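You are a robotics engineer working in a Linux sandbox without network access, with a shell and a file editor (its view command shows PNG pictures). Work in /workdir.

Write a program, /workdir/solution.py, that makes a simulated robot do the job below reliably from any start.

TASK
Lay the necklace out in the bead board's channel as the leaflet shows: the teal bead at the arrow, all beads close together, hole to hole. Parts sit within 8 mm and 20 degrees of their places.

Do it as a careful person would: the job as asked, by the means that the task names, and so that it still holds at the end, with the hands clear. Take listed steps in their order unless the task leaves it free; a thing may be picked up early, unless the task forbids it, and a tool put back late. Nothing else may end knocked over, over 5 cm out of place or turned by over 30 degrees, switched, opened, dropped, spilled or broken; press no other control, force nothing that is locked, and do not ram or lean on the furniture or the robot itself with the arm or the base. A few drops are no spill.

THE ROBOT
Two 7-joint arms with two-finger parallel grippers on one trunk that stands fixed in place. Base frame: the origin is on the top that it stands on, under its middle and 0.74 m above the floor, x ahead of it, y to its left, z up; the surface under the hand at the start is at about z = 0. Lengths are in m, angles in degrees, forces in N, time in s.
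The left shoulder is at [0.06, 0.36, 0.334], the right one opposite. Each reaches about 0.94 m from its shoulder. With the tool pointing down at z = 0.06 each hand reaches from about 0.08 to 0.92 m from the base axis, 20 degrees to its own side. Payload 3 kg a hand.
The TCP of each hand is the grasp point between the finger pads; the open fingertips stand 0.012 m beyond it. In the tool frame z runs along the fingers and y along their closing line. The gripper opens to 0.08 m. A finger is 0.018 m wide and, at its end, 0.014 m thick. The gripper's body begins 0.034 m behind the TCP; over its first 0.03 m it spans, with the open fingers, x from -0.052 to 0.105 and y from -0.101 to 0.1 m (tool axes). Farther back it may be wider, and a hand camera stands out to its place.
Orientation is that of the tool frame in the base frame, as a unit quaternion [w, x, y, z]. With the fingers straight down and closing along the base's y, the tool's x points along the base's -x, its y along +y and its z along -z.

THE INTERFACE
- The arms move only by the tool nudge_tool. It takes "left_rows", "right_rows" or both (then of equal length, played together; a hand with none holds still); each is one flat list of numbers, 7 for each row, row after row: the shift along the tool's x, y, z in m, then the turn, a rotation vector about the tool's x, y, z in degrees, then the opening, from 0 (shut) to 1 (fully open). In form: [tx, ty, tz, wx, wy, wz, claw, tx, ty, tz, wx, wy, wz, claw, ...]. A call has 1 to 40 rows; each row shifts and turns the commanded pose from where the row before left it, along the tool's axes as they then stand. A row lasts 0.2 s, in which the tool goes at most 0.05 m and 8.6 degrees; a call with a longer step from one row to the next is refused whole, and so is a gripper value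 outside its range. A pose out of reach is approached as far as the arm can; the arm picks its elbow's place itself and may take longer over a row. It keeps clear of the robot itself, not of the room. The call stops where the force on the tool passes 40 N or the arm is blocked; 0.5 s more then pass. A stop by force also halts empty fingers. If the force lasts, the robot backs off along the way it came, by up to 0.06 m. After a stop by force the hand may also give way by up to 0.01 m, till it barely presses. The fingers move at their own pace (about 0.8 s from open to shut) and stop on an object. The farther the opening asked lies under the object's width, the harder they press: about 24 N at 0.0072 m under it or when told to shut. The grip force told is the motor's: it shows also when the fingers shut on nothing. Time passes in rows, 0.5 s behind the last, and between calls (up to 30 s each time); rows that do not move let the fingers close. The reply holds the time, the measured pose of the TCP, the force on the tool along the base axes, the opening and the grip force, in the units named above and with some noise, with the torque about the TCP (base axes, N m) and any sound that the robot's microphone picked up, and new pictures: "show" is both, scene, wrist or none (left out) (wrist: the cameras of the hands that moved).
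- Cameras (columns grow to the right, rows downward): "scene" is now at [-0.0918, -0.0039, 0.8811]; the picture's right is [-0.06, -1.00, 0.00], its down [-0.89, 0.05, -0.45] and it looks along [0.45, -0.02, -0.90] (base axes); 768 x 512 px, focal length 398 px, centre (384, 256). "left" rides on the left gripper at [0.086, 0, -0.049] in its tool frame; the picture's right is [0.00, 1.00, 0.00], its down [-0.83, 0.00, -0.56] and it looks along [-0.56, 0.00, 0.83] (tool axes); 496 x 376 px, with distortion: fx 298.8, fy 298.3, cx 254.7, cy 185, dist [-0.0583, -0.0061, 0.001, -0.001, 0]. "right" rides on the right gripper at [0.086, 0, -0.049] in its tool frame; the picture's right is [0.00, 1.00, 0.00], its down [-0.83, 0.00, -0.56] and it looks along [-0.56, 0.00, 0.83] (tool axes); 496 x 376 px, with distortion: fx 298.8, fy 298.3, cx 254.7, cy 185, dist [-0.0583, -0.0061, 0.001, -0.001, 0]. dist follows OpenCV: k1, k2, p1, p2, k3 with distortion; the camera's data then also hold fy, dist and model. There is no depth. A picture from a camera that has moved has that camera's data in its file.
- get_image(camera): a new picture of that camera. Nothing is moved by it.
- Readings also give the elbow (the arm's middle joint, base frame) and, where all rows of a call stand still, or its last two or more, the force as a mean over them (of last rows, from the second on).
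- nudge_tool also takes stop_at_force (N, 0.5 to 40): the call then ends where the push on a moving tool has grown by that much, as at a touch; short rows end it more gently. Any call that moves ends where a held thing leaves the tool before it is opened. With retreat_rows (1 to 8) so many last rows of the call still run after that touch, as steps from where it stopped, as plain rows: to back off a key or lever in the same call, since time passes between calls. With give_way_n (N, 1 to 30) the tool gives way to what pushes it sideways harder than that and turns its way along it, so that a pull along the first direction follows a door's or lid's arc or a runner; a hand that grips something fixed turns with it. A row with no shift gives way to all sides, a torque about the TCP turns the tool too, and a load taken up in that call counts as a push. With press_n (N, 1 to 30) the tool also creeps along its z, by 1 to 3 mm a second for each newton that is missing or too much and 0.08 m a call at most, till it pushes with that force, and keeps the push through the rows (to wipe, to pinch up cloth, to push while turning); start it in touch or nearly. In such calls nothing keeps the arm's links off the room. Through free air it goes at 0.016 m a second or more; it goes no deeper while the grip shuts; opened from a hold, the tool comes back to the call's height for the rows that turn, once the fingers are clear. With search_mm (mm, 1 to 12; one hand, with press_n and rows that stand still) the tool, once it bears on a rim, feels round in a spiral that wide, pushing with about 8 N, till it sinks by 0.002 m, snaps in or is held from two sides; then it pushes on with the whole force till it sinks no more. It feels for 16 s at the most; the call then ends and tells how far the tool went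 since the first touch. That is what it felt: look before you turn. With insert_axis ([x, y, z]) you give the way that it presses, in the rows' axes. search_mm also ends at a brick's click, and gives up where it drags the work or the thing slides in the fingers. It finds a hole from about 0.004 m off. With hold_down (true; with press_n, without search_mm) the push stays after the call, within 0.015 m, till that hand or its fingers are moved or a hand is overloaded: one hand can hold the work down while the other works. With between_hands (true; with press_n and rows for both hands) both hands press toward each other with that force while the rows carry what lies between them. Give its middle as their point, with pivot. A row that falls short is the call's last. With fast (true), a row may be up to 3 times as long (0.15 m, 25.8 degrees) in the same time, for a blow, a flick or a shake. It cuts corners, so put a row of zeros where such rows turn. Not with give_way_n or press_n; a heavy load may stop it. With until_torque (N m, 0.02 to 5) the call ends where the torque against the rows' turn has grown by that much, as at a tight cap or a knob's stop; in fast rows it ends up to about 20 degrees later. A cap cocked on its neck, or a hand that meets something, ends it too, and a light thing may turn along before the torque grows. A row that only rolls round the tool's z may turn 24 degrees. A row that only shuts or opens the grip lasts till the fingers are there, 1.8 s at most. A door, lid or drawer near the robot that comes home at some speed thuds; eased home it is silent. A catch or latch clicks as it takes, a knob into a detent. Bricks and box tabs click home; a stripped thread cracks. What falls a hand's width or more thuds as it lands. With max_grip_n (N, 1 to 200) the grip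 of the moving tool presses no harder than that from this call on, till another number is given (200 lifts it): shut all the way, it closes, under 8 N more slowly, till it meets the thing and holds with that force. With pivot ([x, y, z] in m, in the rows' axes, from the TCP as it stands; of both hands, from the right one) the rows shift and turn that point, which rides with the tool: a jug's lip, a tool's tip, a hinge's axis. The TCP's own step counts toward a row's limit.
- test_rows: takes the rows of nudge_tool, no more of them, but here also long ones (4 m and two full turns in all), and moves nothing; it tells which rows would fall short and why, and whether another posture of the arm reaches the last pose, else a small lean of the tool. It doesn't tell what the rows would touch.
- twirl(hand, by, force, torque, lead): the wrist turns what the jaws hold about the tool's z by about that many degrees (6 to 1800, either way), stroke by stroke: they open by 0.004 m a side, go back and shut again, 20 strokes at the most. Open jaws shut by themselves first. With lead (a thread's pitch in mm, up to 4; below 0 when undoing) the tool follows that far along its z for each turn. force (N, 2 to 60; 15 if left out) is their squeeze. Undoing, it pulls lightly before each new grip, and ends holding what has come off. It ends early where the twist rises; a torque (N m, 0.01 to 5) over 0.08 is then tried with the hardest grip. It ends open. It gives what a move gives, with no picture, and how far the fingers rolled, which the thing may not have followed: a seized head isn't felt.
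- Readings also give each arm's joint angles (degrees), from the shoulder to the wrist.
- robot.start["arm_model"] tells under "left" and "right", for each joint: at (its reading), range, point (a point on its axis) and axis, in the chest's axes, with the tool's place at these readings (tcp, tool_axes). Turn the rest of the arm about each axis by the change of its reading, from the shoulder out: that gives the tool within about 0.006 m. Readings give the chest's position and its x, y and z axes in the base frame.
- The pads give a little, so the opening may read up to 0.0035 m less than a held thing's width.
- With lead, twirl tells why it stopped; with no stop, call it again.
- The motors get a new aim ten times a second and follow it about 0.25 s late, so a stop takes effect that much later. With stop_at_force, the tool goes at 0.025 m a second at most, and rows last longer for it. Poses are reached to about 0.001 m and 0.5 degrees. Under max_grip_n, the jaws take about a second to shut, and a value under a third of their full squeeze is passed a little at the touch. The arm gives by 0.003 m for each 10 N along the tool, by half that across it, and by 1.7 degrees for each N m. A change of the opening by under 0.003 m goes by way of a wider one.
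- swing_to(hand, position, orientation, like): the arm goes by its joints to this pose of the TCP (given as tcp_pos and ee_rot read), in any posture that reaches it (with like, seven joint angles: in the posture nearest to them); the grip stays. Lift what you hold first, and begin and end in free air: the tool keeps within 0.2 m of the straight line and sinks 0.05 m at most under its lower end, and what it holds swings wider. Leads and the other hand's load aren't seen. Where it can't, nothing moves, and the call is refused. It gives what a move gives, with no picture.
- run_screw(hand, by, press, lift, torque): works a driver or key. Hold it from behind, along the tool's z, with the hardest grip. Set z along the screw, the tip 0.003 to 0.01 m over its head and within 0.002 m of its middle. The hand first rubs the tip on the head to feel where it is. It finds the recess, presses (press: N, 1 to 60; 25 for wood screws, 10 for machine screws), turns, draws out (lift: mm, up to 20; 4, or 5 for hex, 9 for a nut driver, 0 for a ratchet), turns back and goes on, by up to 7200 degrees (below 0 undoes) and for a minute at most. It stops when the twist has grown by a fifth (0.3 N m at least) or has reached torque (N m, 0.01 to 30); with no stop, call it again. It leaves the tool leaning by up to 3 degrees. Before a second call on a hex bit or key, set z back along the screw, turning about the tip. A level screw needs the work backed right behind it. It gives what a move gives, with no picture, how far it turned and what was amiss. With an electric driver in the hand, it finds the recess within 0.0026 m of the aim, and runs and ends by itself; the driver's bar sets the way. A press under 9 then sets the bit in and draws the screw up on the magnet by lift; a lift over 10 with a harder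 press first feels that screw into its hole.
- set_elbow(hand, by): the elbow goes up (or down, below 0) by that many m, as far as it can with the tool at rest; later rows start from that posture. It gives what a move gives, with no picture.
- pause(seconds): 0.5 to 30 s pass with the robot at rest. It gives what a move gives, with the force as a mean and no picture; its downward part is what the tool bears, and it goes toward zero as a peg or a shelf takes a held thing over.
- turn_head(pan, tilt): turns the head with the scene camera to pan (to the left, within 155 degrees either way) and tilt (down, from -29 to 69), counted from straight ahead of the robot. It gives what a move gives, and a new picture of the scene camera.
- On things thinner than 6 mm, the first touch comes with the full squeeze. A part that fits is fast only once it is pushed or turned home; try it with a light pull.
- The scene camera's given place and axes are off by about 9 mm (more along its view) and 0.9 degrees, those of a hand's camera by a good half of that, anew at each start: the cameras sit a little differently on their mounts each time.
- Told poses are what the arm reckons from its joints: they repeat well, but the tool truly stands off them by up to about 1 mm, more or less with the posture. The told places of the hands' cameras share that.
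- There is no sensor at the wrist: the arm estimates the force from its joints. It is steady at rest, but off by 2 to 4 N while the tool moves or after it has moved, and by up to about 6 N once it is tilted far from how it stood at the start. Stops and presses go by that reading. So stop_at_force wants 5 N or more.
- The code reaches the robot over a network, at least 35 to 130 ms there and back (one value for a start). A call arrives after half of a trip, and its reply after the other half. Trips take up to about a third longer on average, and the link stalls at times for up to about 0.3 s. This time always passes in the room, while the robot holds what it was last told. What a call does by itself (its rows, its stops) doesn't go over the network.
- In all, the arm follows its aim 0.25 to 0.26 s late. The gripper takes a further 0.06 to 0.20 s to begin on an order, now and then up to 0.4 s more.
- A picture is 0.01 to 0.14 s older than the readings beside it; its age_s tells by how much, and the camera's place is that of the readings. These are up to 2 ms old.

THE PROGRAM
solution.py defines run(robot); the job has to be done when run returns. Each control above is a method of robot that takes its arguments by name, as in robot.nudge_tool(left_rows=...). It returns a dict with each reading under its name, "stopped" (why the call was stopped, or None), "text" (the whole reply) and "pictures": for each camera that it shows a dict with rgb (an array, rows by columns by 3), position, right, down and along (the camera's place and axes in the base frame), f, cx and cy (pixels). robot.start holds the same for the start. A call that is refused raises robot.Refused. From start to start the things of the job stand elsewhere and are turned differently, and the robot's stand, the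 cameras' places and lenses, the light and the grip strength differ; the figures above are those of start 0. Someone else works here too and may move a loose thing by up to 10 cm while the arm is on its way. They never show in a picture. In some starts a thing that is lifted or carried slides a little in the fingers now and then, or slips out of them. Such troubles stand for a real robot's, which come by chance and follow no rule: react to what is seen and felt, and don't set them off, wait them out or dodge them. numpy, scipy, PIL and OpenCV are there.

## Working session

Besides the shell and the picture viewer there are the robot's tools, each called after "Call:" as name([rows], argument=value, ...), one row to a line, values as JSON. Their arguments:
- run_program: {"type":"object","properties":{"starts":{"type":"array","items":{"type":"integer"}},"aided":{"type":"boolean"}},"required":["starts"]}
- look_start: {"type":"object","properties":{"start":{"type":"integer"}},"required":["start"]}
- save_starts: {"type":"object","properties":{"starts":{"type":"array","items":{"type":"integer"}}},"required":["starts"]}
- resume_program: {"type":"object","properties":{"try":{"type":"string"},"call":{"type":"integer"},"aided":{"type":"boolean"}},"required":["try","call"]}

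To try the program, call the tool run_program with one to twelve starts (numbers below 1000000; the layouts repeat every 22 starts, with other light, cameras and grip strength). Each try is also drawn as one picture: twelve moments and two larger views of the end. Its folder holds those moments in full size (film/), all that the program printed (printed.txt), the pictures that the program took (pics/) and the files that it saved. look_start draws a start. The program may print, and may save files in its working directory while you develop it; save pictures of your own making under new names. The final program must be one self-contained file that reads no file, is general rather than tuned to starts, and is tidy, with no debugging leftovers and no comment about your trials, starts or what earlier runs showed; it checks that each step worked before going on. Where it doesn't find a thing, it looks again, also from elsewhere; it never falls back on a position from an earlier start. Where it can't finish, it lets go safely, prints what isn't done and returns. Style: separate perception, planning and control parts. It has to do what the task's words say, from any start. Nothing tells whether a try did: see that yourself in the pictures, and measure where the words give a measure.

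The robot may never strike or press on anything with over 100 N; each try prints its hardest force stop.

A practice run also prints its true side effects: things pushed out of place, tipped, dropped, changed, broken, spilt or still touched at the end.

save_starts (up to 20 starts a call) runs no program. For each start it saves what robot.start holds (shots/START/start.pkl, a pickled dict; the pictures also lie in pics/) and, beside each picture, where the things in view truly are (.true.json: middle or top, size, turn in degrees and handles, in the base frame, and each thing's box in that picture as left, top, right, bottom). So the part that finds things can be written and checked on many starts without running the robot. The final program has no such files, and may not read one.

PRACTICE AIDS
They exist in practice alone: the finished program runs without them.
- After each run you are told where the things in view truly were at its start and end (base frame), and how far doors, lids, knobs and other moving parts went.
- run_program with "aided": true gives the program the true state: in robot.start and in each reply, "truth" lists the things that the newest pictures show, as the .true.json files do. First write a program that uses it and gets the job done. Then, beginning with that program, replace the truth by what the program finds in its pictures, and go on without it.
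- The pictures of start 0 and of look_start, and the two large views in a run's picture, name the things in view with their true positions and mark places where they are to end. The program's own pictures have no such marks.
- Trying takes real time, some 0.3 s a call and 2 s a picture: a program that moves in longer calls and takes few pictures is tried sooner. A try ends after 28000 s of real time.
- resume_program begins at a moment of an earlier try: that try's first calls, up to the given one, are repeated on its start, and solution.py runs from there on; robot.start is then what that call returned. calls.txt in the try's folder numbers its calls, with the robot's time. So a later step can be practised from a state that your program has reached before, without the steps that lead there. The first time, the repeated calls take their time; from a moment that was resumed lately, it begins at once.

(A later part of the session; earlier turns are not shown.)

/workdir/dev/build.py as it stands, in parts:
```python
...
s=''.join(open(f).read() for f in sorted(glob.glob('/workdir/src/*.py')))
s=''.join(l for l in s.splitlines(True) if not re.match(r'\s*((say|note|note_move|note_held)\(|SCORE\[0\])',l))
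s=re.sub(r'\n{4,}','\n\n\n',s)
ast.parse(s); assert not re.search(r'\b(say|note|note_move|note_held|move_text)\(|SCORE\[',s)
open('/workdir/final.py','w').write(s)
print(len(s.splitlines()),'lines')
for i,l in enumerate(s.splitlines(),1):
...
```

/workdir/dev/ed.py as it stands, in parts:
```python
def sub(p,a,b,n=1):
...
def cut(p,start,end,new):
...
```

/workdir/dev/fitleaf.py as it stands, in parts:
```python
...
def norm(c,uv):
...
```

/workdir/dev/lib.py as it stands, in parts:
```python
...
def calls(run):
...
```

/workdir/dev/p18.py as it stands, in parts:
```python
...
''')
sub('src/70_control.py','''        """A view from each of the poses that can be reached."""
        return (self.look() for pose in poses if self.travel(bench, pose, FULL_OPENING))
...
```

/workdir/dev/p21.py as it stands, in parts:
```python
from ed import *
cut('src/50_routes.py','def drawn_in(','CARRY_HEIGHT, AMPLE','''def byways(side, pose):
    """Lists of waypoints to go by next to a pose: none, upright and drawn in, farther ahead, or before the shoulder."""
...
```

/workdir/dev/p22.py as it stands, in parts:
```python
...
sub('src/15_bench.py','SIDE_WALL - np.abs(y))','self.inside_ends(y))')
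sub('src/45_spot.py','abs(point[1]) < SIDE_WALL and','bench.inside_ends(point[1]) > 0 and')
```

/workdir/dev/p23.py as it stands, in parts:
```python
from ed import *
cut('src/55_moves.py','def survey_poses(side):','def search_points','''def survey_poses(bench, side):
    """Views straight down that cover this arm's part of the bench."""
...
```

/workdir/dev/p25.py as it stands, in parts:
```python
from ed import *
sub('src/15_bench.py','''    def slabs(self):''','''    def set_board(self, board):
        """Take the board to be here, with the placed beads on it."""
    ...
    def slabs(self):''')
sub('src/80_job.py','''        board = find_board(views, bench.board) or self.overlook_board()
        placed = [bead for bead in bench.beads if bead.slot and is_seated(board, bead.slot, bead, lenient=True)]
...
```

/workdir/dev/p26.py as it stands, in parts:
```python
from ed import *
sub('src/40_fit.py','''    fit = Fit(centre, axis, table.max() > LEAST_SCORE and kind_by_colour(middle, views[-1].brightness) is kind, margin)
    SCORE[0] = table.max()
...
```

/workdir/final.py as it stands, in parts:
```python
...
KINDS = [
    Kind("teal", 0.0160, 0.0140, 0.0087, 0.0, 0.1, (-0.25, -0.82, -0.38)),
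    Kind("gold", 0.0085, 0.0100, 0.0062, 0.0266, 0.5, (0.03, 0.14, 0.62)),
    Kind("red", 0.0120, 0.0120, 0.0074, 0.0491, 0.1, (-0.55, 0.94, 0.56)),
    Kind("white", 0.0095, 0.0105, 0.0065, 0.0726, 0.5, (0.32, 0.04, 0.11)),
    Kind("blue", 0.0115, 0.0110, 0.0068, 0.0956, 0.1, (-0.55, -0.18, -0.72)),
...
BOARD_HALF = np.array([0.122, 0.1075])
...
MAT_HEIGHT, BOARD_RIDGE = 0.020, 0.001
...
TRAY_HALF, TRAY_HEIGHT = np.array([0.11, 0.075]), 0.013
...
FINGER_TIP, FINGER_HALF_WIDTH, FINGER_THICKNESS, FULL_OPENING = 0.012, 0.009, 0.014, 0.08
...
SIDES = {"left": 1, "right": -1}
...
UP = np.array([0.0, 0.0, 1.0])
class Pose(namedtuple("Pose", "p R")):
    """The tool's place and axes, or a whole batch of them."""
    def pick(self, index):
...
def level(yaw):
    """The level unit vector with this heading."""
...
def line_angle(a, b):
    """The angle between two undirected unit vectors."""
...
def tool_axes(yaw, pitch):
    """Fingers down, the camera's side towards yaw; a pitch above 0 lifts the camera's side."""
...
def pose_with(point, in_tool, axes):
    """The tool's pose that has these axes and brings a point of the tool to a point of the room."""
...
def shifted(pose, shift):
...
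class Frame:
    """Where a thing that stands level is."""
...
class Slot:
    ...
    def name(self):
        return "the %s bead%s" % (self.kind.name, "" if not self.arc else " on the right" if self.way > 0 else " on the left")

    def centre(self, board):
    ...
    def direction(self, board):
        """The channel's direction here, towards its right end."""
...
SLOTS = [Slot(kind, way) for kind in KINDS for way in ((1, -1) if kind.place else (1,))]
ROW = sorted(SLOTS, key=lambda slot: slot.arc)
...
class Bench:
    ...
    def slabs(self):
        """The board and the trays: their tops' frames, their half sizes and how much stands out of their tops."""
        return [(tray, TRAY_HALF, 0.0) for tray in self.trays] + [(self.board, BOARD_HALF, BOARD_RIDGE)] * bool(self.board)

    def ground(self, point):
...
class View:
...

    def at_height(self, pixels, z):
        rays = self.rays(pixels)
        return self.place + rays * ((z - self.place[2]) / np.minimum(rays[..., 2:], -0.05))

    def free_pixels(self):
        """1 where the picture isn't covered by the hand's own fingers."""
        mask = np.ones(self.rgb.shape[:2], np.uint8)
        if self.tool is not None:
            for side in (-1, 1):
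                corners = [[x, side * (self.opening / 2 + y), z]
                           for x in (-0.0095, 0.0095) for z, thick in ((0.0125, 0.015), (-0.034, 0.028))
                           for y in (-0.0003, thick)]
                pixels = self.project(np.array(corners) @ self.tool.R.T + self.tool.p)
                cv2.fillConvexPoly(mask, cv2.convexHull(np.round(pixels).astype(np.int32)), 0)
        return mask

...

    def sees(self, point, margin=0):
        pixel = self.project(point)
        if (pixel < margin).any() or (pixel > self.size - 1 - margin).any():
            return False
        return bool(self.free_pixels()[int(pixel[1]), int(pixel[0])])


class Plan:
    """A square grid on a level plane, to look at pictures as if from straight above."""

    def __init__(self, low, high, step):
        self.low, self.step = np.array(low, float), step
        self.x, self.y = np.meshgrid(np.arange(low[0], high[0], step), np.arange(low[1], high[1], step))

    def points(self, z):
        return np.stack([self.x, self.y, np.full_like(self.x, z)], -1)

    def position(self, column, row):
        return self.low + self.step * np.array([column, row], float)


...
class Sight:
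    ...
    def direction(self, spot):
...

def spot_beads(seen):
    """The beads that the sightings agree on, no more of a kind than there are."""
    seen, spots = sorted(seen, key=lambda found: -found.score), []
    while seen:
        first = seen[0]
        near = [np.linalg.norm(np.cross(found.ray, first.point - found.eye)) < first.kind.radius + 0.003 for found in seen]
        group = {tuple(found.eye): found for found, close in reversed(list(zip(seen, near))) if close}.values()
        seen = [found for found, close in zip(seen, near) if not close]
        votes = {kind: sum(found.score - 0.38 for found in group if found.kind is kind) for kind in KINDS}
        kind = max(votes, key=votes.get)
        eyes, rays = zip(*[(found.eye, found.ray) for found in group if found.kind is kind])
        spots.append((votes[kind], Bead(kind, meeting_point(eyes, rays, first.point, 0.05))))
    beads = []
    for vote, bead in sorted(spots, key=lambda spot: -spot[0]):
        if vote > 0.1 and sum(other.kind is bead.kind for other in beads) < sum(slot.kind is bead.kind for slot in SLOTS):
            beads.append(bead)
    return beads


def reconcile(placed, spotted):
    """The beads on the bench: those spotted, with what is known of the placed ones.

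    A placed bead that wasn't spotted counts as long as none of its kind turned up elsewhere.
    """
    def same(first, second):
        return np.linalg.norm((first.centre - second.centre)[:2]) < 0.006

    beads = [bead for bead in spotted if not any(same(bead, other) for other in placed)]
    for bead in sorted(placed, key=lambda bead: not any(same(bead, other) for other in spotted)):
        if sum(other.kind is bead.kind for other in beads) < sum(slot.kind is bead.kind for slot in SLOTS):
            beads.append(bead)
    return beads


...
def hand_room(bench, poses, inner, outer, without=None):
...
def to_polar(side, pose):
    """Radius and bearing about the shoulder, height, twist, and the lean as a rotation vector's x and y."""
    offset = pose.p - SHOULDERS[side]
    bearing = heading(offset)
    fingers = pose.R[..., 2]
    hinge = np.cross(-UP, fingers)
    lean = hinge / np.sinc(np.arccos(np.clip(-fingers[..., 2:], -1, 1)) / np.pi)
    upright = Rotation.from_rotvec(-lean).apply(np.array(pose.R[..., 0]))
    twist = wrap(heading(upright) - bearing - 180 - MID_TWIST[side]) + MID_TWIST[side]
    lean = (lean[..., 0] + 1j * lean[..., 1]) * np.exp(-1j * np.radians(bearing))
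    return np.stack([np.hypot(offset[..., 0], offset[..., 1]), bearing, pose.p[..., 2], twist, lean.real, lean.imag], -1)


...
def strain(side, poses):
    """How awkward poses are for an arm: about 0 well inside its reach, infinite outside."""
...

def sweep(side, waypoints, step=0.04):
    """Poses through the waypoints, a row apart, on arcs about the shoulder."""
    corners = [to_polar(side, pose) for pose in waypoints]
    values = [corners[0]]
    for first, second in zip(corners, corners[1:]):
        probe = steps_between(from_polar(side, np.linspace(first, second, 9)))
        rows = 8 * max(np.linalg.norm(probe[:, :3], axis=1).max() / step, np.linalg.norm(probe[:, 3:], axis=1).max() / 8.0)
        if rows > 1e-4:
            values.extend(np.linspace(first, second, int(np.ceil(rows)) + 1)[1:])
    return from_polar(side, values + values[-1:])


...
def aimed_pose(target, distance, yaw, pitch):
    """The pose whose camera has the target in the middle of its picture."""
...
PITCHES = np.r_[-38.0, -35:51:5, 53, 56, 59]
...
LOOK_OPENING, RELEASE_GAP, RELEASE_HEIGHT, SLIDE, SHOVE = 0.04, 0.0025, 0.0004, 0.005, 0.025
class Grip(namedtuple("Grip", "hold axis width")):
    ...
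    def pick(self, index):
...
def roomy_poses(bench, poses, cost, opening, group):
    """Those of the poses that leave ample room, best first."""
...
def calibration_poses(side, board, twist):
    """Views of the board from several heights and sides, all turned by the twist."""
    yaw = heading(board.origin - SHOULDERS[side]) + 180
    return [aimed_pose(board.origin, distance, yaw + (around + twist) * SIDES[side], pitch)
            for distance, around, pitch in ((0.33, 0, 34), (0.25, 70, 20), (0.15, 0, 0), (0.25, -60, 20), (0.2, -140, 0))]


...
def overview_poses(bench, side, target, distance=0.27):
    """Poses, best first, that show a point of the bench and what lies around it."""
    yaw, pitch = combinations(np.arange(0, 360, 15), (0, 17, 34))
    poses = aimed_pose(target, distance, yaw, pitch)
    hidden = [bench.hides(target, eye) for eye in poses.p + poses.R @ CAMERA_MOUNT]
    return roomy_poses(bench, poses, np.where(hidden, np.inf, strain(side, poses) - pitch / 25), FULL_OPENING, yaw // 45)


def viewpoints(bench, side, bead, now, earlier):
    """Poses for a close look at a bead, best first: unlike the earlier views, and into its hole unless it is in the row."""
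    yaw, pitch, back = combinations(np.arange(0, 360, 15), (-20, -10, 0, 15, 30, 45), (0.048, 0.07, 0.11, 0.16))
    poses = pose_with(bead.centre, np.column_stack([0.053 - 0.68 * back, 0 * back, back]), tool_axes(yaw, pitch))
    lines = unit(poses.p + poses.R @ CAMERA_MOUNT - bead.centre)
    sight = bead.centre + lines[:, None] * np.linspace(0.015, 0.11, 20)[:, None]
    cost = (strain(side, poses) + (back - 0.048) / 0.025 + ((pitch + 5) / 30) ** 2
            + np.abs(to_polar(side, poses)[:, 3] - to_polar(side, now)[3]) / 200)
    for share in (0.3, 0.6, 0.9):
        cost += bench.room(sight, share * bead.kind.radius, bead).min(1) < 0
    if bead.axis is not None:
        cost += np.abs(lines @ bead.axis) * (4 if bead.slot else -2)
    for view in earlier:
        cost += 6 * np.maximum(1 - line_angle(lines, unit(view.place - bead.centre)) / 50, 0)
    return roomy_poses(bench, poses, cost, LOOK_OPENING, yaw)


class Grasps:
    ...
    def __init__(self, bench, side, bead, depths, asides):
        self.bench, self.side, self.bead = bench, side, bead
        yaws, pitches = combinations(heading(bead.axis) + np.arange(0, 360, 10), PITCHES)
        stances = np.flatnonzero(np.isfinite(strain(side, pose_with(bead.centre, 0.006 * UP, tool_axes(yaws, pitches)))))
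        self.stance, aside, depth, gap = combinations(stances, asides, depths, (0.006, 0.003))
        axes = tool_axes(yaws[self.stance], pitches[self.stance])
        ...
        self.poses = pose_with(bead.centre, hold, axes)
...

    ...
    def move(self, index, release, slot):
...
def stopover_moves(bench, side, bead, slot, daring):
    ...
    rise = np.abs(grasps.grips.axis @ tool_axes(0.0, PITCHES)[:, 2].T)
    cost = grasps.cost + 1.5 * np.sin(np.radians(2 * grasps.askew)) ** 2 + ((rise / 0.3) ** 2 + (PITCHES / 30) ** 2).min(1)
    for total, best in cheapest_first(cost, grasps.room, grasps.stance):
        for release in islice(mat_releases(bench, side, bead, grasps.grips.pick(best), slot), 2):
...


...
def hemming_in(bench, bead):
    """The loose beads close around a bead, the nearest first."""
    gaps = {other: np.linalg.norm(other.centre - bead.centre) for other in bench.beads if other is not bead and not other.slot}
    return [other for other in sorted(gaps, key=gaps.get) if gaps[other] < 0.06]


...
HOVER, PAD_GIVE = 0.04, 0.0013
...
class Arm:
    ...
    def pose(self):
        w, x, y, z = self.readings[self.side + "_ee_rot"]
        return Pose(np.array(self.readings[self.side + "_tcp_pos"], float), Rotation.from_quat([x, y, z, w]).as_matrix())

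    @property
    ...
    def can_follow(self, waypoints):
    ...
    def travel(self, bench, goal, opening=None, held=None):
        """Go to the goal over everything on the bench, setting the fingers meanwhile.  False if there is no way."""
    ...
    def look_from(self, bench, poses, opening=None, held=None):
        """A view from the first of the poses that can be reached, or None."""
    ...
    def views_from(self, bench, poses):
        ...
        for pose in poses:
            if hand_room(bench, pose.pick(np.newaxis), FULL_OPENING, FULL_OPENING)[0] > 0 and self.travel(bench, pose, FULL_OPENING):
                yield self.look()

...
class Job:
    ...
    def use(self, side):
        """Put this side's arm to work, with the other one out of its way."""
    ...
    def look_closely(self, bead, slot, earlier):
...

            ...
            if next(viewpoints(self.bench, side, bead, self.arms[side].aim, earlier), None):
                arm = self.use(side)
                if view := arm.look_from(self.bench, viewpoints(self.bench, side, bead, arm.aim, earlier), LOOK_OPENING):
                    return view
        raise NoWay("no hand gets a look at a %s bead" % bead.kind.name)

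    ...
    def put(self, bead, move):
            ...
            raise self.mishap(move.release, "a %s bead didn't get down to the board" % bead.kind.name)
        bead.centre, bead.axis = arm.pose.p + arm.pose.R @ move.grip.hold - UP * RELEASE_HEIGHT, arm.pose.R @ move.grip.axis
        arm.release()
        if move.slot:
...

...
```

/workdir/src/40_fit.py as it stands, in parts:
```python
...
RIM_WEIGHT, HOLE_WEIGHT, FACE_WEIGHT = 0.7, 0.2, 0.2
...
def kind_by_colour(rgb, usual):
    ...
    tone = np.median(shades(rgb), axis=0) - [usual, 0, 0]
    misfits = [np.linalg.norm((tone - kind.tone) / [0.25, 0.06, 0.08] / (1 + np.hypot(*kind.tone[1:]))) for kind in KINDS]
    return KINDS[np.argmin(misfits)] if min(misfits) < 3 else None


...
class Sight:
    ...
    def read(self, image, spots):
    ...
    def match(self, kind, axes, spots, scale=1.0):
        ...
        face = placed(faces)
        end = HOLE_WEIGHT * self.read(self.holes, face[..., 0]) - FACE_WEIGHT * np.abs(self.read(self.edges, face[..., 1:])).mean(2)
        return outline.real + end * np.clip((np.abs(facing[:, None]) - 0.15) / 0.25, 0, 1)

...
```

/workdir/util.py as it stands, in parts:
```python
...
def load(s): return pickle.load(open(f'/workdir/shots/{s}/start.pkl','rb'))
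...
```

```bash
cd /workdir/dev; cat > p27.py <<'EOF'
from ed import *
cut('src/20_view.py','    def at_height(','    def free_pixels','')
cut('src/20_view.py','\n    def sees(','\n\nclass Plan:','')
sub('src/15_bench.py','''        return "the %s bead%s" % (self.kind.name, "" if not self.arc else " on the right" if self.way > 0 else " on the left")
''','''        where = "in the middle" if not self.arc else "on the right" if self.way > 0 else "on the left"
        return "the %s bead %s" % (self.kind.name, where)
''')
sub('src/15_bench.py','''        return [(tray, TRAY_HALF, 0.0) for tray in self.trays] + [(self.board, BOARD_HALF, BOARD_RIDGE)] * bool(self.board)
''','''        board = [(self.board, BOARD_HALF, BOARD_RIDGE)] if self.board else []
        return board + [(tray, TRAY_HALF, 0.0) for tray in self.trays]
''')
sub('src/40_fit.py','''    misfits = [np.linalg.norm((tone - kind.tone) / [0.25, 0.06, 0.08] / (1 + np.hypot(*kind.tone[1:]))) for kind in KINDS]
''','''    spread = np.array([0.25, 0.06, 0.08])
    misfits = [np.linalg.norm((tone - kind.tone) / spread) / (1 + np.hypot(*kind.tone[1:])) for kind in KINDS]
''')
sub('src/40_fit.py','''        end = HOLE_WEIGHT * self.read(self.holes, face[..., 0]) - FACE_WEIGHT * np.abs(self.read(self.edges, face[..., 1:])).mean(2)
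''','''        end = (HOLE_WEIGHT * self.read(self.holes, face[..., 0])
               - FACE_WEIGHT * np.abs(self.read(self.edges, face[..., 1:])).mean(2))
''')
sub('src/45_spot.py','''        near = [np.linalg.norm(np.cross(found.ray, first.point - found.eye)) < first.kind.radius + 0.003 for found in seen]
''','''        near = [np.linalg.norm(np.cross(found.ray, first.point - found.eye)) < first.kind.radius + 0.003
                for found in seen]
''')
sub('src/45_spot.py','if vote > 0.1 and sum(other.kind is bead.kind for other in beads) < sum(slot.kind is bead.kind for slot in SLOTS):','if vote > 0.1 and is_lacking(bead.kind, beads):')
sub('src/45_spot.py','if sum(other.kind is bead.kind for other in beads) < sum(slot.kind is bead.kind for slot in SLOTS):','if is_lacking(bead.kind, beads):')
sub('src/45_spot.py','def spot_beads(seen):','''def is_lacking(kind, beads):
    """Whether the necklace has more beads of a kind than these."""
    return sum(bead.kind is kind for bead in beads) < sum(slot.kind is kind for slot in SLOTS)


def spot_beads(seen):''')
sub('src/50_routes.py','''    return np.stack([np.hypot(offset[..., 0], offset[..., 1]), bearing, pose.p[..., 2], twist, lean.real, lean.imag], -1)
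''','''    radius = np.hypot(offset[..., 0], offset[..., 1])
    return np.stack([radius, bearing, pose.p[..., 2], twist, lean.real, lean.imag], -1)
''')
sub('src/50_routes.py','''        rows = 8 * max(np.linalg.norm(probe[:, :3], axis=1).max() / step, np.linalg.norm(probe[:, 3:], axis=1).max() / 8.0)
''','''        shift, swing = np.linalg.norm(probe.reshape(-1, 2, 3), axis=2).max(0)
        rows = len(probe) * max(shift / step, swing / ROW_TURN)
''')
sub('src/50_routes.py','def sweep(side','ROW_TURN = 8.0\n\n\ndef sweep(side')
sub('src/55_moves.py','''    return [aimed_pose(board.origin, distance, yaw + (around + twist) * SIDES[side], pitch)
            for distance, around, pitch in ((0.33, 0, 34), (0.25, 70, 20), (0.15, 0, 0), (0.25, -60, 20), (0.2, -140, 0))]
''','''    return [aimed_pose(board.origin, distance, yaw + (around + twist) * SIDES[side], pitch) for distance, around, pitch
            in ((0.33, 0, 34), (0.25, 70, 20), (0.15, 0, 0), (0.25, -60, 20), (0.2, -140, 0))]
''')
sub('src/55_moves.py','''    return roomy_poses(bench, poses, np.where(hidden, np.inf, strain(side, poses) - pitch / 25), FULL_OPENING, yaw // 45)
''','''    cost = np.where(hidden, np.inf, strain(side, poses) - pitch / 25)
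    return roomy_poses(bench, poses, cost, FULL_OPENING, yaw // 45)
''')
sub('src/55_moves.py','"""Poses for a close look at a bead, best first: unlike the earlier views, and into its hole unless it is in the row."""','"""Poses for a close look at a bead, best first: unlike the earlier views, and into its hole if it is loose."""')
sub('src/55_moves.py','''        stances = np.flatnonzero(np.isfinite(strain(side, pose_with(bead.centre, 0.006 * UP, tool_axes(yaws, pitches)))))
''','''        rough = pose_with(bead.centre, 0.006 * UP, tool_axes(yaws, pitches))
        stances = np.flatnonzero(np.isfinite(strain(side, rough)))
''')
sub('src/55_moves.py','''    cost = grasps.cost + 1.5 * np.sin(np.radians(2 * grasps.askew)) ** 2 + ((rise / 0.3) ** 2 + (PITCHES / 30) ** 2).min(1)
''','''    laying = ((rise / 0.3) ** 2 + (PITCHES / 30) ** 2).min(1)
    cost = grasps.cost + 1.5 * np.sin(np.radians(2 * grasps.askew)) ** 2 + laying
''')
sub('src/55_moves.py','''    gaps = {other: np.linalg.norm(other.centre - bead.centre) for other in bench.beads if other is not bead and not other.slot}
    return [other for other in sorted(gaps, key=gaps.get) if gaps[other] < 0.06]
''','''    gaps = {other: np.linalg.norm(other.centre - bead.centre) for other in bench.beads if other is not bead}
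    return [other for other in sorted(gaps, key=gaps.get) if gaps[other] < 0.06 and not other.slot]
''')
sub('src/70_control.py','''        return Pose(np.array(self.readings[self.side + "_tcp_pos"], float), Rotation.from_quat([x, y, z, w]).as_matrix())
''','''        place = np.array(self.readings[self.side + "_tcp_pos"], float)
        return Pose(place, Rotation.from_quat([x, y, z, w]).as_matrix())
''')
sub('src/70_control.py','''            if hand_room(bench, pose.pick(np.newaxis), FULL_OPENING, FULL_OPENING)[0] > 0 and self.travel(bench, pose, FULL_OPENING):
''','''            room = hand_room(bench, pose.pick(np.newaxis), FULL_OPENING, FULL_OPENING)[0]
            if room > 0 and self.travel(bench, pose, FULL_OPENING):
''')
sub('src/80_job.py','''                if view := arm.look_from(self.bench, viewpoints(self.bench, side, bead, arm.aim, earlier), LOOK_OPENING):
''','''                poses = viewpoints(self.bench, side, bead, arm.aim, earlier)
                if view := arm.look_from(self.bench, poses, LOOK_OPENING):
''')
sub('src/80_job.py','''        bead.centre, bead.axis = arm.pose.p + arm.pose.R @ move.grip.hold - UP * RELEASE_HEIGHT, arm.pose.R @ move.grip.axis
''','''        bead.centre = arm.pose.p + arm.pose.R @ move.grip.hold - UP * RELEASE_HEIGHT
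        bead.axis = arm.pose.R @ move.grip.axis
''')
sub('src/80_job.py','''                    arm = self.use(side)
                    if arm.travel(self.bench, shifted(first, UP * HOVER), FULL_OPENING) and arm.can_follow([first, last]):
''','''                    arm, above = self.use(side), shifted(first, UP * HOVER)
                    if arm.travel(self.bench, above, FULL_OPENING) and arm.can_follow([first, last]):
''')
EOF
python p27.py; python build.py; cd ..; python -c "
import runpy; m=runpy.run_path('final.py'); print([s.name for s in m['SLOTS']][:3])"; cd dev; python e_plan.py 14 3; sed -n '/^class Job/,$p' ../final.py
```

```text
1849 lines
unused set()
undefined set()
['the teal bead in the middle', 'the gold bead on the right', 'the gold bead on the left']
14 SHOVE left [0.025 0.    0.   ]; red* r g56 r10 k70 a-3 d-1; blue r g-15 r-15 k0 a0 d4; orange* r g-25 r15 k0 a3 d6; green l g-5 r-5 k10 a-2 d3; purple* r g-5 r0 k90 a0 d6; pink* r g0 r0 k90 a3 d6; pink r g5 r5 k10 a-2 d3 19
3 blue* l g35 r-30 k0 a0 d6; orange* r g-10 r0 k90 a0 d8 6
class Job:
    def __init__(self, robot):
        self.robot = robot
        self.arms = {side: Arm(robot, side) for side in SIDES}
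        self.arm = self.arms["left"]
        self.bench = Bench()
        self.load = None            # the bead last taken, and its move
        self.tries = Counter()      # for each slot, in this round
        self.steps = 0              # in all
        self.shoved = []            # where trays have been pushed; each may be pushed once
        self.up_to_date = False     # whether nothing has gone wrong since the last survey

    def use(self, side):
        """Put this side's arm to work, with the other one out of its way."""
        for arm in self.arms.values():
            if arm.side != side or arm.contorted:
                arm.rest(self.bench)
        self.arm = self.arms[side]
        self.arm.raise_elbow(55)
        return self.arm

    # ---- Getting to know the bench ------------------------------------------

    def first_views(self):
        """Views of the bench, from one place after another."""
        yield View(self.robot.get_image(camera="scene")["pictures"]["scene"], Camera())
        for side in SIDES:
            yield from self.use(side).views_from(self.bench, survey_poses(self.bench, side))

    def orient(self):
        """Find the board and the leaflet roughly."""
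        for view in self.first_views():
            if board := spot_board(view):
                learn_cast(view, board)
                self.bench.board, self.bench.leaflet = board, spot_leaflet([view], board)
                return
        raise NoWay("the bead board isn't to be seen")

    def calibrate(self, side):
        """Learn a hand camera's mount and cast from the board."""
        for twist in (0, 30, -30):
            views = list(self.use(side).views_from(self.bench, calibration_poses(side, self.bench.board, twist)))
            if board := len(views) > 2 and learn_mount(views, self.bench.board):
                learn_cast(views[0], board)
                self.bench.board, self.arm.camera.calibrated = board, True
                return
            self.orient()
        raise Trouble("the %s camera can't make out the board's scale" % side)

    def survey(self):
        """Find the board, the trays, the leaflet and the beads anew."""
        bench, views = self.bench, []
        if not bench.board:
            self.orient()
        for arm in self.arms.values():
            if not arm.camera.calibrated:
                self.calibrate(arm.side)
        for side in sorted(SIDES, key=lambda side: side != self.arm.side):
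            views += self.use(side).views_from(bench, survey_poses(bench, side))
        bench.set_board(find_board(views, bench.board) or self.overlook_board())
        bench.trays, bench.leaflet = spot_trays(views), spot_leaflet(views, bench.board) or bench.leaflet
        placed = [bead for bead in bench.beads if bead.slot and is_seated(bench.board, bead.slot, bead, lenient=True)]
        seen = [found for view in views for found in sightings(view, bench)]
        bench.beads = reconcile(placed, spot_beads(seen))
        for side, point in search_points():
            if len(bench.beads) < len(SLOTS):
                view = self.use(side).look_from(bench, overview_poses(bench, side, point), FULL_OPENING)
                seen += sightings(view, bench) if view else []
                bench.beads = reconcile(placed, spot_beads(seen))

    def overlook_board(self, held=None):
        """The board's frame, from a look at the whole of it."""
        arm, bench = self.arm, self.bench
        view = arm.look_from(bench, overview_poses(bench, arm.side, bench.board.origin), held=held)
        if board := view and find_board([view], bench.board):
            return board
        raise Trouble("the bead board isn't where it was")

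    def inspect(self, bead, slot, likely_axis=None):
        """Look at a bead from close by until its place and its axis are sure."""
        views = []
        while len(views) < 4:
            views.append(self.look_closely(bead, slot, views))
            fit = fit_bead(views, bead.kind, bead.centre, 0.009, likely_axis)
            if not fit.seen:
                self.bench.beads.remove(bead)
                raise Trouble("a %s bead isn't where it was" % bead.kind.name)
            bead.centre, bead.axis = fit.centre, fit.axis
            if len(views) > 1 and fit.margin > SURE_MARGIN:
                break

    def look_closely(self, bead, slot, earlier):
        def effort(side):
            return (upright_strain(side, bead.centre) + 0.5 * upright_strain(side, slot.centre(self.bench.board))
                    + (3.0 if bead.slot else 0.4) * (side != self.arm.side))

        for side in sorted(SIDES, key=effort):
            if next(viewpoints(self.bench, side, bead, self.arms[side].aim, earlier), None):
                arm = self.use(side)
                poses = viewpoints(self.bench, side, bead, arm.aim, earlier)
                if view := arm.look_from(self.bench, poses, LOOK_OPENING):
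                    return view
        raise NoWay("no hand gets a look at a %s bead" % bead.kind.name)

    # ---- Moving one bead ------------------------------------------------------

    def choose_move(self, bead, slot):
        """The best move that an arm can make from end to end, or None."""
        for move in plan_moves(self.bench, bead, slot, self.arm.side, daring=self.tries[slot] >= 4):
            arm, over_bead = self.use(move.side), shifted(move.grasp, UP * HOVER)
            there = next(routes(self.bench, move.side, arm.aim, over_bead, move.opening), None)
            onward = next(routes(self.bench, move.side, over_bead, shifted(move.release, UP * HOVER),
                                 move.grip.width, bead), None)
            if there and onward and arm.can_follow([*there, move.grasp, *onward, move.release]):
                return move
        return None

    def mishap(self, pose, what):
        """Remember to keep away from a pose at which a step failed."""
        self.bench.mishaps.append(pose)
        return Trouble(what)

    def pick(self, bead, move):
        arm = self.arm
        view = arm.look_from(self.bench, [shifted(move.grasp, UP * HOVER)], move.opening)
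        if not view:
            raise self.mishap(move.grasp, "the %s arm finds no way to a %s bead" % (arm.side, bead.kind.name))
        fit = fit_bead([view], bead.kind, bead.centre, 0.005, bead.axis)
        if not fit.seen or np.linalg.norm(fit.centre - bead.centre) > 0.003:
            raise self.mishap(move.grasp, "a %s bead has moved" % bead.kind.name)
        if not arm.creep([shifted(move.grasp, (fit.centre - bead.centre) / 2)]):
            raise self.mishap(move.grasp, "the fingers met something beside a %s bead" % bead.kind.name)
        arm.set_opening(0.0)
        if abs(arm.opening + PAD_GIVE - move.grip.width) > (0.003 if move.slot else 0.005):
            arm.release()
            raise self.mishap(move.grasp, "the fingers missed a %s bead" % bead.kind.name)
        bead.slot, self.load = None, (bead, move)
        arm.lift()

    def put(self, bead, move):
        """Set the held bead down: on the mat instead of in its slot if it has slid in the fingers."""
        arm, bench = self.arm, self.bench
        view = arm.look_from(bench, [shifted(move.release, UP * HOVER)], held=bead)
        if not view:
            raise self.mishap(move.release, "the %s arm finds no way to the board" % arm.side)
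        board = refit_board(view, bench.board)
        if not board:
            board = self.overlook_board(bead)
            if np.linalg.norm(board.origin - bench.board.origin) > 0.003 or not arm.travel(bench, view.tool, held=bead):
                raise Trouble("the bead board has moved")
        bench.set_board(board)
        if move.slot and has_slid(view, bead.kind, move.grip):
            bench.mishaps.append(move.grasp)
            release = next(mat_releases(bench, arm.side, bead, move.grip, move.slot), move.grasp)
            return self.put(bead, move._replace(release=release, slot=None))
        if not arm.creep(seating(bench, move) if move.slot else [move.release]) and move.slot or not arm.holding:
            raise self.mishap(move.release, "a %s bead didn't get down to the board" % bead.kind.name)
        bead.centre = arm.pose.p + arm.pose.R @ move.grip.hold - UP * RELEASE_HEIGHT
        bead.axis = arm.pose.R @ move.grip.axis
        arm.release()
        if move.slot:
            self.check(bead, move.slot, arm.look(), lenient=self.tries[move.slot] > TRIES / 2)

    def check(self, bead, slot, view, lenient):
        """Count the bead as placed if it is seen to lie in its slot."""
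        board = self.bench.board
        fit = fit_bead([view], bead.kind, slot.centre(board), 0.006, slot.direction(board))
        bead.slot = slot
        if fit.seen and is_seated(board, slot, fit, lenient):
            bead.centre, bead.axis = fit.centre, fit.axis
            return
        self.inspect(bead, slot, slot.direction(board))
        if not is_seated(board, slot, bead, lenient):
            bead.slot = None

    def let_go(self):
        """Set a held bead back where it was taken, or else on whatever is under it, and take the hand up."""
        arm = self.arm
        if arm.holding:
            bead, move = self.load
            if arm.travel(self.bench, shifted(move.grasp, UP * HOVER), held=bead):
                arm.creep([move.grasp])
            else:
                arm.creep([shifted(arm.aim, UP * (bead.kind.radius - arm.aim.p[2]))])
        if arm.claw == 0:
            arm.release()
        arm.rise(CARRY_HEIGHT)

    def make_room(self, bead):
        """Push a tray that hems a bead in a little aside.  False if there is none to push."""
        for tray in self.bench.trays:
            if all(np.linalg.norm(tray.origin - place) > 0.12 for place in self.shoved):
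                for side, first, last in shoves(self.bench, tray, bead):
                    arm, above = self.use(side), shifted(first, UP * HOVER)
                    if arm.travel(self.bench, above, FULL_OPENING) and arm.can_follow([first, last]):
                        self.shoved.append(tray.origin)
                        arm.creep([first, last, first])
                        arm.lift()
                        self.survey()
                        return True
        return False

    # ---- The necklace -----------------------------------------------------------

    def advance(self, slot):
        """Make one move towards filling the slot."""
        bench = self.bench
        if neighbour := cramping(bench, slot):
            neighbour.slot = None
        for wanted in candidates(bench, slot):
            for bead in in_the_way(bench, slot, wanted)[:1] or [wanted, *hemming_in(bench, wanted)]:
                self.inspect(bead, slot)
                if bead.kind is slot.kind and is_seated(bench.board, slot, bead, lenient=False):
                    bead.slot = slot
                    return
                if move := self.choose_move(bead, slot):
                    self.pick(bead, move)
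                    self.put(bead, move)
                    return
        if not any(self.make_room(bead) for bead in candidates(bench, slot)):
            raise NoWay("no %s bead is to be had" % slot.kind.name)

    def review(self):
        """Look at every placed bead again; one that has been disturbed counts as loose."""
        for slot in ROW:
            if bead := self.bench.bead_in(slot):
                view = self.look_closely(bead, slot, [])
                self.bench.set_board(refit_board(view, self.bench.board) or self.overlook_board())
                self.check(bead, slot, view, lenient=True)

    def start_afresh(self):
        """Free the hand and survey the bench."""
        for tries_left in reversed(range(SURVEY_TRIES)):
            try:
                self.let_go()
                return self.survey()
            except (Trouble, self.robot.Refused) as trouble:
                if not tries_left:
                    raise GiveUp(trouble) from trouble

    def attempt(self, step, *arguments):
        """Run a step, starting afresh if the last one failed.  Returns its trouble, if any."""
        self.steps += 1
        if self.steps > STEPS:
            raise GiveUp("too many steps came to nothing")
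        if not self.up_to_date:
            self.start_afresh()
        try:
            step(*arguments)
        except (Trouble, self.robot.Refused) as trouble:
            self.up_to_date = False
            return trouble
        self.up_to_date = True
        return None

    def fill_slots(self):
        """Fill the empty slots in the leaflet's order, passing over one that has had its tries."""
        self.tries = Counter()
        while slots := [slot for slot in self.bench.empty_slots() if self.tries[slot] < TRIES]:
            trouble = self.attempt(self.advance, slots[0])
            self.tries[slots[0]] += 4 if isinstance(trouble, NoWay) else 1

    def lay_out(self):
        """Fill the slots until a review finds all beads in place.  Returns what isn't done."""
        try:
            for _ in range(ROUNDS):
                self.fill_slots()
                trouble = self.attempt(self.review)
                if not trouble and not self.bench.empty_slots():
                    break
        except GiveUp as reason:
            trouble = reason
        undone = ["%s isn't in place" % slot.name for slot in self.bench.empty_slots()]
        return undone + (["the row isn't checked: %s" % trouble] if trouble else [])

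    def withdraw(self):
        """Take both hands clear.  Returns what isn't done."""
        undone = []
        for arm in sorted(self.arms.values(), key=lambda arm: arm is not self.arm):
            try:
                if arm is self.arm:
                    self.let_go()
                arm.rest(self.bench)
            except (Trouble, self.robot.Refused) as trouble:
                undone.append("the %s hand isn't clear: %s" % (arm.side, trouble))
        return undone


def run(robot):
    job = Job(robot)
    undone = job.lay_out() + job.withdraw()
    print("Not done: " + "; ".join(undone) if undone else "The necklace is laid out.")
```

```bash
cd /workdir; cp final.py solution.py; cp -r src src_024; cd dev; cat > e_final.py <<'EOF'
from lib import *
KD={k.name:k for k in KINDS}
for run in sys.argv[1:]:
    f=open(f'../runs/{run}/calls.pkl','rb'); last=None
    while True:
        try: c=pickle.load(f)
        except EOFError: break
        if isinstance(c[2],dict) and c[2].get('truth'): last=c[2]['truth']
    b=[t for t in last if 'bead board' in t['name']][0]; F=Frame(np.r_[b['centre'][:2],.02],b['yaw'])
    row=[]
    for slot in ROW:
        T=[t for t in last if slot.kind.name in t['name'] and np.linalg.norm(t['centre']-slot.centre(F))<.012]
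        row.append((slot,T[0]) if T else None)
    miss=[np.linalg.norm(t['centre']-s.centre(F))*1e3 for s,t in filter(None,row)]
    ang=[line_angle(level(t['yaw']),s.direction(F)) for s,t in filter(None,row)]
    gaps=[(np.linalg.norm((a[1]['centre']-b[1]['centre'])[:2])-a[0].kind.half-b[0].kind.half)*1e3 for a,b in zip(row,row[1:]) if a and b]
    print(run,len(miss),'miss %.1f angle %.0f gaps %.1f..%.1f'%(max(miss),max(ang),min(gaps),max(gaps)))
EOF
python e_final.py $(cd ../runs; ls -d 02[23]* | grep -v 81)
```

```text
Traceback (most recent call last):
  File "/workdir/dev/e_final.py", line 16, in <module>
    gaps=[(np.linalg.norm((a[1]['centre']-b[1]['centre'])[:2])-a[0].kind.half-b[0].kind.half)*1e3 for a,b in zip(row,row[1:]) if a and b]
                           ~~~~~~~~~~~~~~^~~~~~~~~~~~~~~
TypeError: unsupported operand type(s) for -: 'list' and 'list'
```

Call:
run_program(starts=[81,100,101,102,104])

```text
start 81: the program ran to its end; ended at 1000 s after 784 calls; force stops 0; side effects: none; picture: runs/024_start81/film.png
truly, at the start (base frame, m): bead board middle [0.316, -0.033, 0.01], turned -89.0 degrees; large teal barrel bead middle [0.149, 0.172, 0.014], turned 47.0 degrees; gold melon bead middle [0.33, 0.212, 0.019], turned -88.0 degrees; gold melon bead middle [0.335, 0.1, 0.01], turned -151.0 degrees; red barrel bead middle [0.21, 0.256, 0.012], turned 80.0 degrees; red barrel bead middle [0.198, -0.352, 0.022], turned -115.0 degrees; white melon bead middle [0.461, -0.162, 0.011], turned 33.0 degrees; white melon bead middle [0.285, -0.285, 0.02], turned -115.0 degrees; blue barrel bead middle [0.321, -0.415, 0.011], turned 44.0 degrees; blue barrel bead middle [0.328, 0.267, 0.021], turned -88.0 degrees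; orange faceted bead middle [0.42, 0.16, 0.01], turned 165.0 degrees; orange faceted bead middle [0.316, 0.38, 0.01], turned 110.0 degrees; green barrel bead middle [0.455, 0.386, 0.01], turned -156.0 degrees; green barrel bead middle [0.218, -0.309, 0.02], turned -62.0 degrees; purple faceted bead middle [0.237, -0.386, 0.018], turned -115.0 degrees; purple faceted bead middle [0.189, 0.356, 0.009], turned 116.0 degrees
truly, at the end (base frame, m): bead board middle [0.316, -0.033, 0.01], turned -89.0 degrees; large teal barrel bead middle [0.243, -0.033, 0.032], turned -90.0 degrees; gold melon bead middle [0.248, -0.06, 0.027], turned -72.0 degrees; gold melon bead middle [0.247, -0.007, 0.028], turned 74.0 degrees; red barrel bead middle [0.257, 0.013, 0.03], turned -123.0 degrees; red barrel bead middle [0.257, -0.08, 0.03], turned -57.0 degrees; white melon bead middle [0.272, 0.031, 0.028], turned 40.0 degrees; white melon bead middle [0.273, -0.097, 0.028], turned 142.0 degrees; blue barrel bead middle [0.293, -0.11, 0.029], turned -26.0 degrees; blue barrel bead middle [0.291, 0.043, 0.029], turned 29.0 degrees; orange faceted bead middle [0.312, 0.051, 0.028], turned -171.0 degrees; orange faceted bead middle [0.315, -0.116, 0.028], turned 176.0 degrees; green barrel bead middle [0.333, 0.052, 0.027], turned 1.0 degrees; green barrel bead middle [0.336, -0.118, 0.027], turned -179.0 degrees; purple faceted bead middle [0.355, -0.117, 0.026], turned 1.0 degrees; purple faceted bead middle [0.355, 0.053, 0.026], turned 1.0 degrees
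The necklace is laid out.

start 100: the program ran to its end; ended at 1000 s after 793 calls; force stops 0; side effects: none; picture: runs/024_start100/film.png
truly, at the start (base frame, m): bead board middle [0.3, -0.039, 0.01], turned 177.0 degrees; large teal barrel bead middle [0.166, 0.117, 0.014], turned 21.0 degrees; gold melon bead middle [0.32, 0.217, 0.019], turned -90.0 degrees; gold melon bead middle [0.32, 0.161, 0.019], turned -90.0 degrees; red barrel bead middle [0.248, 0.222, 0.024], turned -72.0 degrees; red barrel bead middle [0.253, -0.384, 0.025], turned -55.0 degrees; white melon bead middle [0.37, -0.215, 0.02], turned -90.0 degrees; white melon bead middle [0.321, -0.3, 0.02], turned -72.0 degrees; blue barrel bead middle [0.416, -0.383, 0.011], turned 67.0 degrees; blue barrel bead middle [0.32, 0.273, 0.021], turned -90.0 degrees; orange faceted bead middle [0.412, 0.184, 0.01], turned 55.0 degrees; orange faceted bead middle [0.348, 0.401, 0.01], turned -92.0 degrees; green barrel bead middle [0.518, 0.286, 0.01], turned 134.0 degrees; green barrel bead middle [0.175, -0.286, 0.01], turned 33.0 degrees; purple faceted bead middle [0.298, -0.431, 0.009], turned -39.0 degrees; purple faceted bead middle [0.126, 0.252, 0.009], turned -56.0 degrees
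truly, at the end (base frame, m): bead board middle [0.3, -0.039, 0.01], turned 177.0 degrees; large teal barrel bead middle [0.303, 0.033, 0.032], turned -1.0 degrees; gold melon bead middle [0.277, 0.03, 0.028], turned -167.0 degrees; gold melon bead middle [0.329, 0.028, 0.028], turned -19.0 degrees; red barrel bead middle [0.257, 0.022, 0.03], turned -151.0 degrees; red barrel bead middle [0.348, 0.017, 0.03], turned 147.0 degrees; white melon bead middle [0.366, 0.0, 0.028], turned 125.0 degrees; white melon bead middle [0.238, 0.008, 0.028], turned -134.0 degrees; blue barrel bead middle [0.377, -0.019, 0.029], turned 115.0 degrees; blue barrel bead middle [0.225, -0.01, 0.029], turned -125.0 degrees; orange faceted bead middle [0.383, -0.042, 0.028], turned -85.0 degrees; orange faceted bead middle [0.216, -0.032, 0.028], turned -103.0 degrees; green barrel bead middle [0.383, -0.064, 0.027], turned 87.0 degrees; green barrel bead middle [0.214, -0.054, 0.027], turned 85.0 degrees; purple faceted bead middle [0.213, -0.075, 0.026], turned 86.0 degrees; purple faceted bead middle [0.383, -0.084, 0.026], turned -93.0 degrees
The necklace is laid out.

start 101: the program ran to its end; ended at 1021 s after 765 calls; force stops 0; side effects: none; picture: runs/024_start101/film.png
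truly, at the start (base frame, m): bead board middle [0.274, 0.069, 0.01], turned 90.0 degrees; large teal barrel bead middle [0.242, 0.32, 0.024], turned -93.0 degrees; gold melon bead middle [0.294, 0.359, 0.019], turned -93.0 degrees; gold melon bead middle [0.31, 0.26, 0.01], turned -43.0 degrees; red barrel bead middle [0.246, 0.39, 0.022], turned -93.0 degrees; red barrel bead middle [0.077, -0.205, 0.012], turned 22.0 degrees; white melon bead middle [0.369, -0.128, 0.021], turned 46.0 degrees; white melon bead middle [0.32, -0.228, 0.021], turned -36.0 degrees; blue barrel bead middle [0.418, -0.268, 0.011], turned 34.0 degrees; blue barrel bead middle [0.298, 0.415, 0.021], turned -93.0 degrees; orange faceted bead middle [0.457, 0.197, 0.01], turned 136.0 degrees; orange faceted bead middle [0.301, 0.471, 0.019], turned -93.0 degrees; green barrel bead middle [0.512, 0.419, 0.01], turned -142.0 degrees; green barrel bead middle [0.197, -0.16, 0.01], turned -100.0 degrees; purple faceted bead middle [0.32, -0.269, 0.018], turned -90.0 degrees; black barrel bead middle [0.32, -0.101, 0.018], turned -90.0 degrees
truly, at the end (base frame, m): bead board middle [0.275, 0.069, 0.01], turned 90.0 degrees; large teal barrel bead middle [0.346, 0.068, 0.032], turned -93.0 degrees; gold melon bead middle [0.342, 0.094, 0.028], turned -75.0 degrees; gold melon bead middle [0.342, 0.043, 0.028], turned -106.0 degrees; red barrel bead middle [0.333, 0.115, 0.03], turned 123.0 degrees; red barrel bead middle [0.333, 0.023, 0.03], turned -120.0 degrees; white melon bead middle [0.317, 0.005, 0.028], turned 39.0 degrees; white melon bead middle [0.318, 0.133, 0.028], turned -39.0 degrees; blue barrel bead middle [0.298, -0.007, 0.029], turned 27.0 degrees; blue barrel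 bead middle [0.299, 0.145, 0.029], turned -26.0 degrees; orange faceted bead middle [0.277, -0.014, 0.028], turned -174.0 degrees; orange faceted bead middle [0.277, 0.152, 0.028], turned 172.0 degrees; green barrel bead middle [0.256, 0.154, 0.027], turned 0.0 degrees; green barrel bead middle [0.256, -0.016, 0.027], turned 0.0 degrees; purple faceted bead middle [0.235, -0.016, 0.026], turned 0.0 degrees; purple faceted bead middle [0.234, 0.154, 0.026], turned 0.0 degrees
The necklace is laid out.

start 102: the program ran to its end; ended at 1173 s after 799 calls; force stops 0; side effects: none; picture: runs/024_start102/film.png
truly, at the start (base frame, m): bead board middle [0.268, -0.012, 0.01], turned -93.0 degrees; large teal barrel bead middle [0.208, 0.205, 0.014], turned 33.0 degrees; gold melon bead middle [0.32, 0.217, 0.019], turned -90.0 degrees; gold melon bead middle [0.32, 0.161, 0.019], turned -90.0 degrees; red barrel bead middle [0.14, 0.237, 0.012], turned 154.0 degrees; red barrel bead middle [0.173, -0.348, 0.012], turned -107.0 degrees; white melon bead middle [0.438, -0.178, 0.011], turned -165.0 degrees; white melon bead middle [0.32, -0.313, 0.021], turned -162.0 degrees; blue barrel bead middle [0.33, -0.477, 0.011], turned 163.0 degrees; blue barrel bead middle [0.32, 0.273, 0.021], turned -90.0 degrees; orange faceted bead middle [0.439, 0.132, 0.01], turned -154.0 degrees; orange faceted bead middle [0.32, 0.329, 0.019], turned -90.0 degrees; green barrel bead middle [0.454, 0.264, 0.01], turned 172.0 degrees; green barrel bead middle [0.162, -0.187, 0.01], turned 161.0 degrees; purple faceted bead middle [0.32, -0.369, 0.018], turned -90.0 degrees; purple faceted bead middle [0.23, 0.364, 0.01], turned 57.0 degrees
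truly, at the end (base frame, m): bead board middle [0.268, -0.012, 0.01], turned -93.0 degrees; large teal barrel bead middle [0.196, -0.009, 0.032], turned 87.0 degrees; gold melon bead middle [0.199, -0.035, 0.028], turned -78.0 degrees; gold melon bead middle [0.202, 0.017, 0.028], turned 68.0 degrees; red barrel bead middle [0.207, -0.055, 0.03], turned 117.0 degrees; red barrel bead middle [0.212, 0.036, 0.03], turned 58.0 degrees; white melon bead middle [0.228, 0.053, 0.028], turned 39.0 degrees; white melon bead middle [0.221, -0.073, 0.028], turned 134.0 degrees; blue barrel bead middle [0.24, -0.087, 0.029], turned 150.0 degrees; blue barrel bead middle [0.249, 0.065, 0.029], turned 25.0 degrees; orange faceted bead middle [0.261, -0.095, 0.028], turned -15.0 degrees; orange faceted bead middle [0.271, 0.071, 0.028], turned 5.0 degrees; green barrel bead middle [0.293, 0.072, 0.027], turned -3.0 degrees; green barrel bead middle [0.282, -0.098, 0.027], turned 177.0 degrees; purple faceted bead middle [0.305, -0.099, 0.026], turned 177.0 degrees; purple faceted bead middle [0.313, 0.071, 0.026], turned 177.0 degrees
The necklace is laid out.

start 104: the program ran to its end; ended at 747 s after 587 calls; force stops 0; side effects: none; picture: runs/024_start104/film.png
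truly, at the start (base frame, m): bead board middle [0.282, -0.005, 0.01], turned -92.0 degrees; large teal barrel bead middle [0.132, 0.145, 0.014], turned 151.0 degrees; gold melon bead middle [0.32, 0.217, 0.019], turned -90.0 degrees; gold melon bead middle [0.32, 0.161, 0.019], turned -90.0 degrees; red barrel bead middle [0.27, 0.245, 0.022], turned -90.0 degrees; red barrel bead middle [0.215, -0.455, 0.012], turned 171.0 degrees; white melon bead middle [0.37, -0.215, 0.02], turned -90.0 degrees; white melon bead middle [0.32, -0.257, 0.02], turned -90.0 degrees; blue barrel bead middle [0.37, -0.355, 0.021], turned -90.0 degrees; blue barrel bead middle [0.32, 0.273, 0.021], turned -90.0 degrees; orange faceted bead middle [0.431, 0.114, 0.01], turned 20.0 degrees; orange faceted bead middle [0.32, 0.352, 0.02], turned -161.0 degrees; green barrel bead middle [0.474, 0.312, 0.01], turned 101.0 degrees; green barrel bead middle [0.182, -0.196, 0.01], turned -134.0 degrees; purple faceted bead middle [0.463, -0.317, 0.009], turned -109.0 degrees; purple faceted bead middle [0.161, 0.244, 0.009], turned -100.0 degrees
truly, at the end (base frame, m): bead board middle [0.282, -0.005, 0.01], turned -92.0 degrees; large teal barrel bead middle [0.21, -0.004, 0.032], turned 88.0 degrees; gold melon bead middle [0.214, -0.03, 0.027], turned -74.0 degrees; gold melon bead middle [0.215, 0.022, 0.027], turned 71.0 degrees; red barrel bead middle [0.225, 0.042, 0.03], turned 58.0 degrees; red barrel bead middle [0.222, -0.05, 0.03], turned -61.0 degrees; white melon bead middle [0.241, 0.059, 0.028], turned -143.0 degrees; white melon bead middle [0.237, -0.068, 0.028], turned 138.0 degrees; blue barrel bead middle [0.256, -0.081, 0.029], turned 151.0 degrees; blue barrel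 bead middle [0.261, 0.072, 0.029], turned 24.0 degrees; orange faceted bead middle [0.284, 0.078, 0.028], turned -176.0 degrees; orange faceted bead middle [0.278, -0.089, 0.028], turned -11.0 degrees; green barrel bead middle [0.304, 0.079, 0.027], turned -2.0 degrees; green barrel bead middle [0.298, -0.091, 0.027], turned 178.0 degrees; purple faceted bead middle [0.32, -0.092, 0.026], turned -2.0 degrees; purple faceted bead middle [0.325, 0.078, 0.026], turned 175.0 degrees
The necklace is laid out.
```

```bash
cd /workdir; ls; cmp solution.py final.py && echo same; wc -l solution.py; ls runs | tail -20
```

```text
dev
final.py
log.txt
notes.pkl
pics
runs
shots
solution.py
src
src_015
src_016
src_021
src_024
start0
util.py
v
same
1849 solution.py
021_start65
021_start75
022_start68
022_start70
022_start72
022_start76
022_start77
022_start80
023_start78
023_start81
023_start83
023_start84
023_start85
023_start86
023_start98
024_start100
024_start101
024_start102
024_start104
024_start81
```

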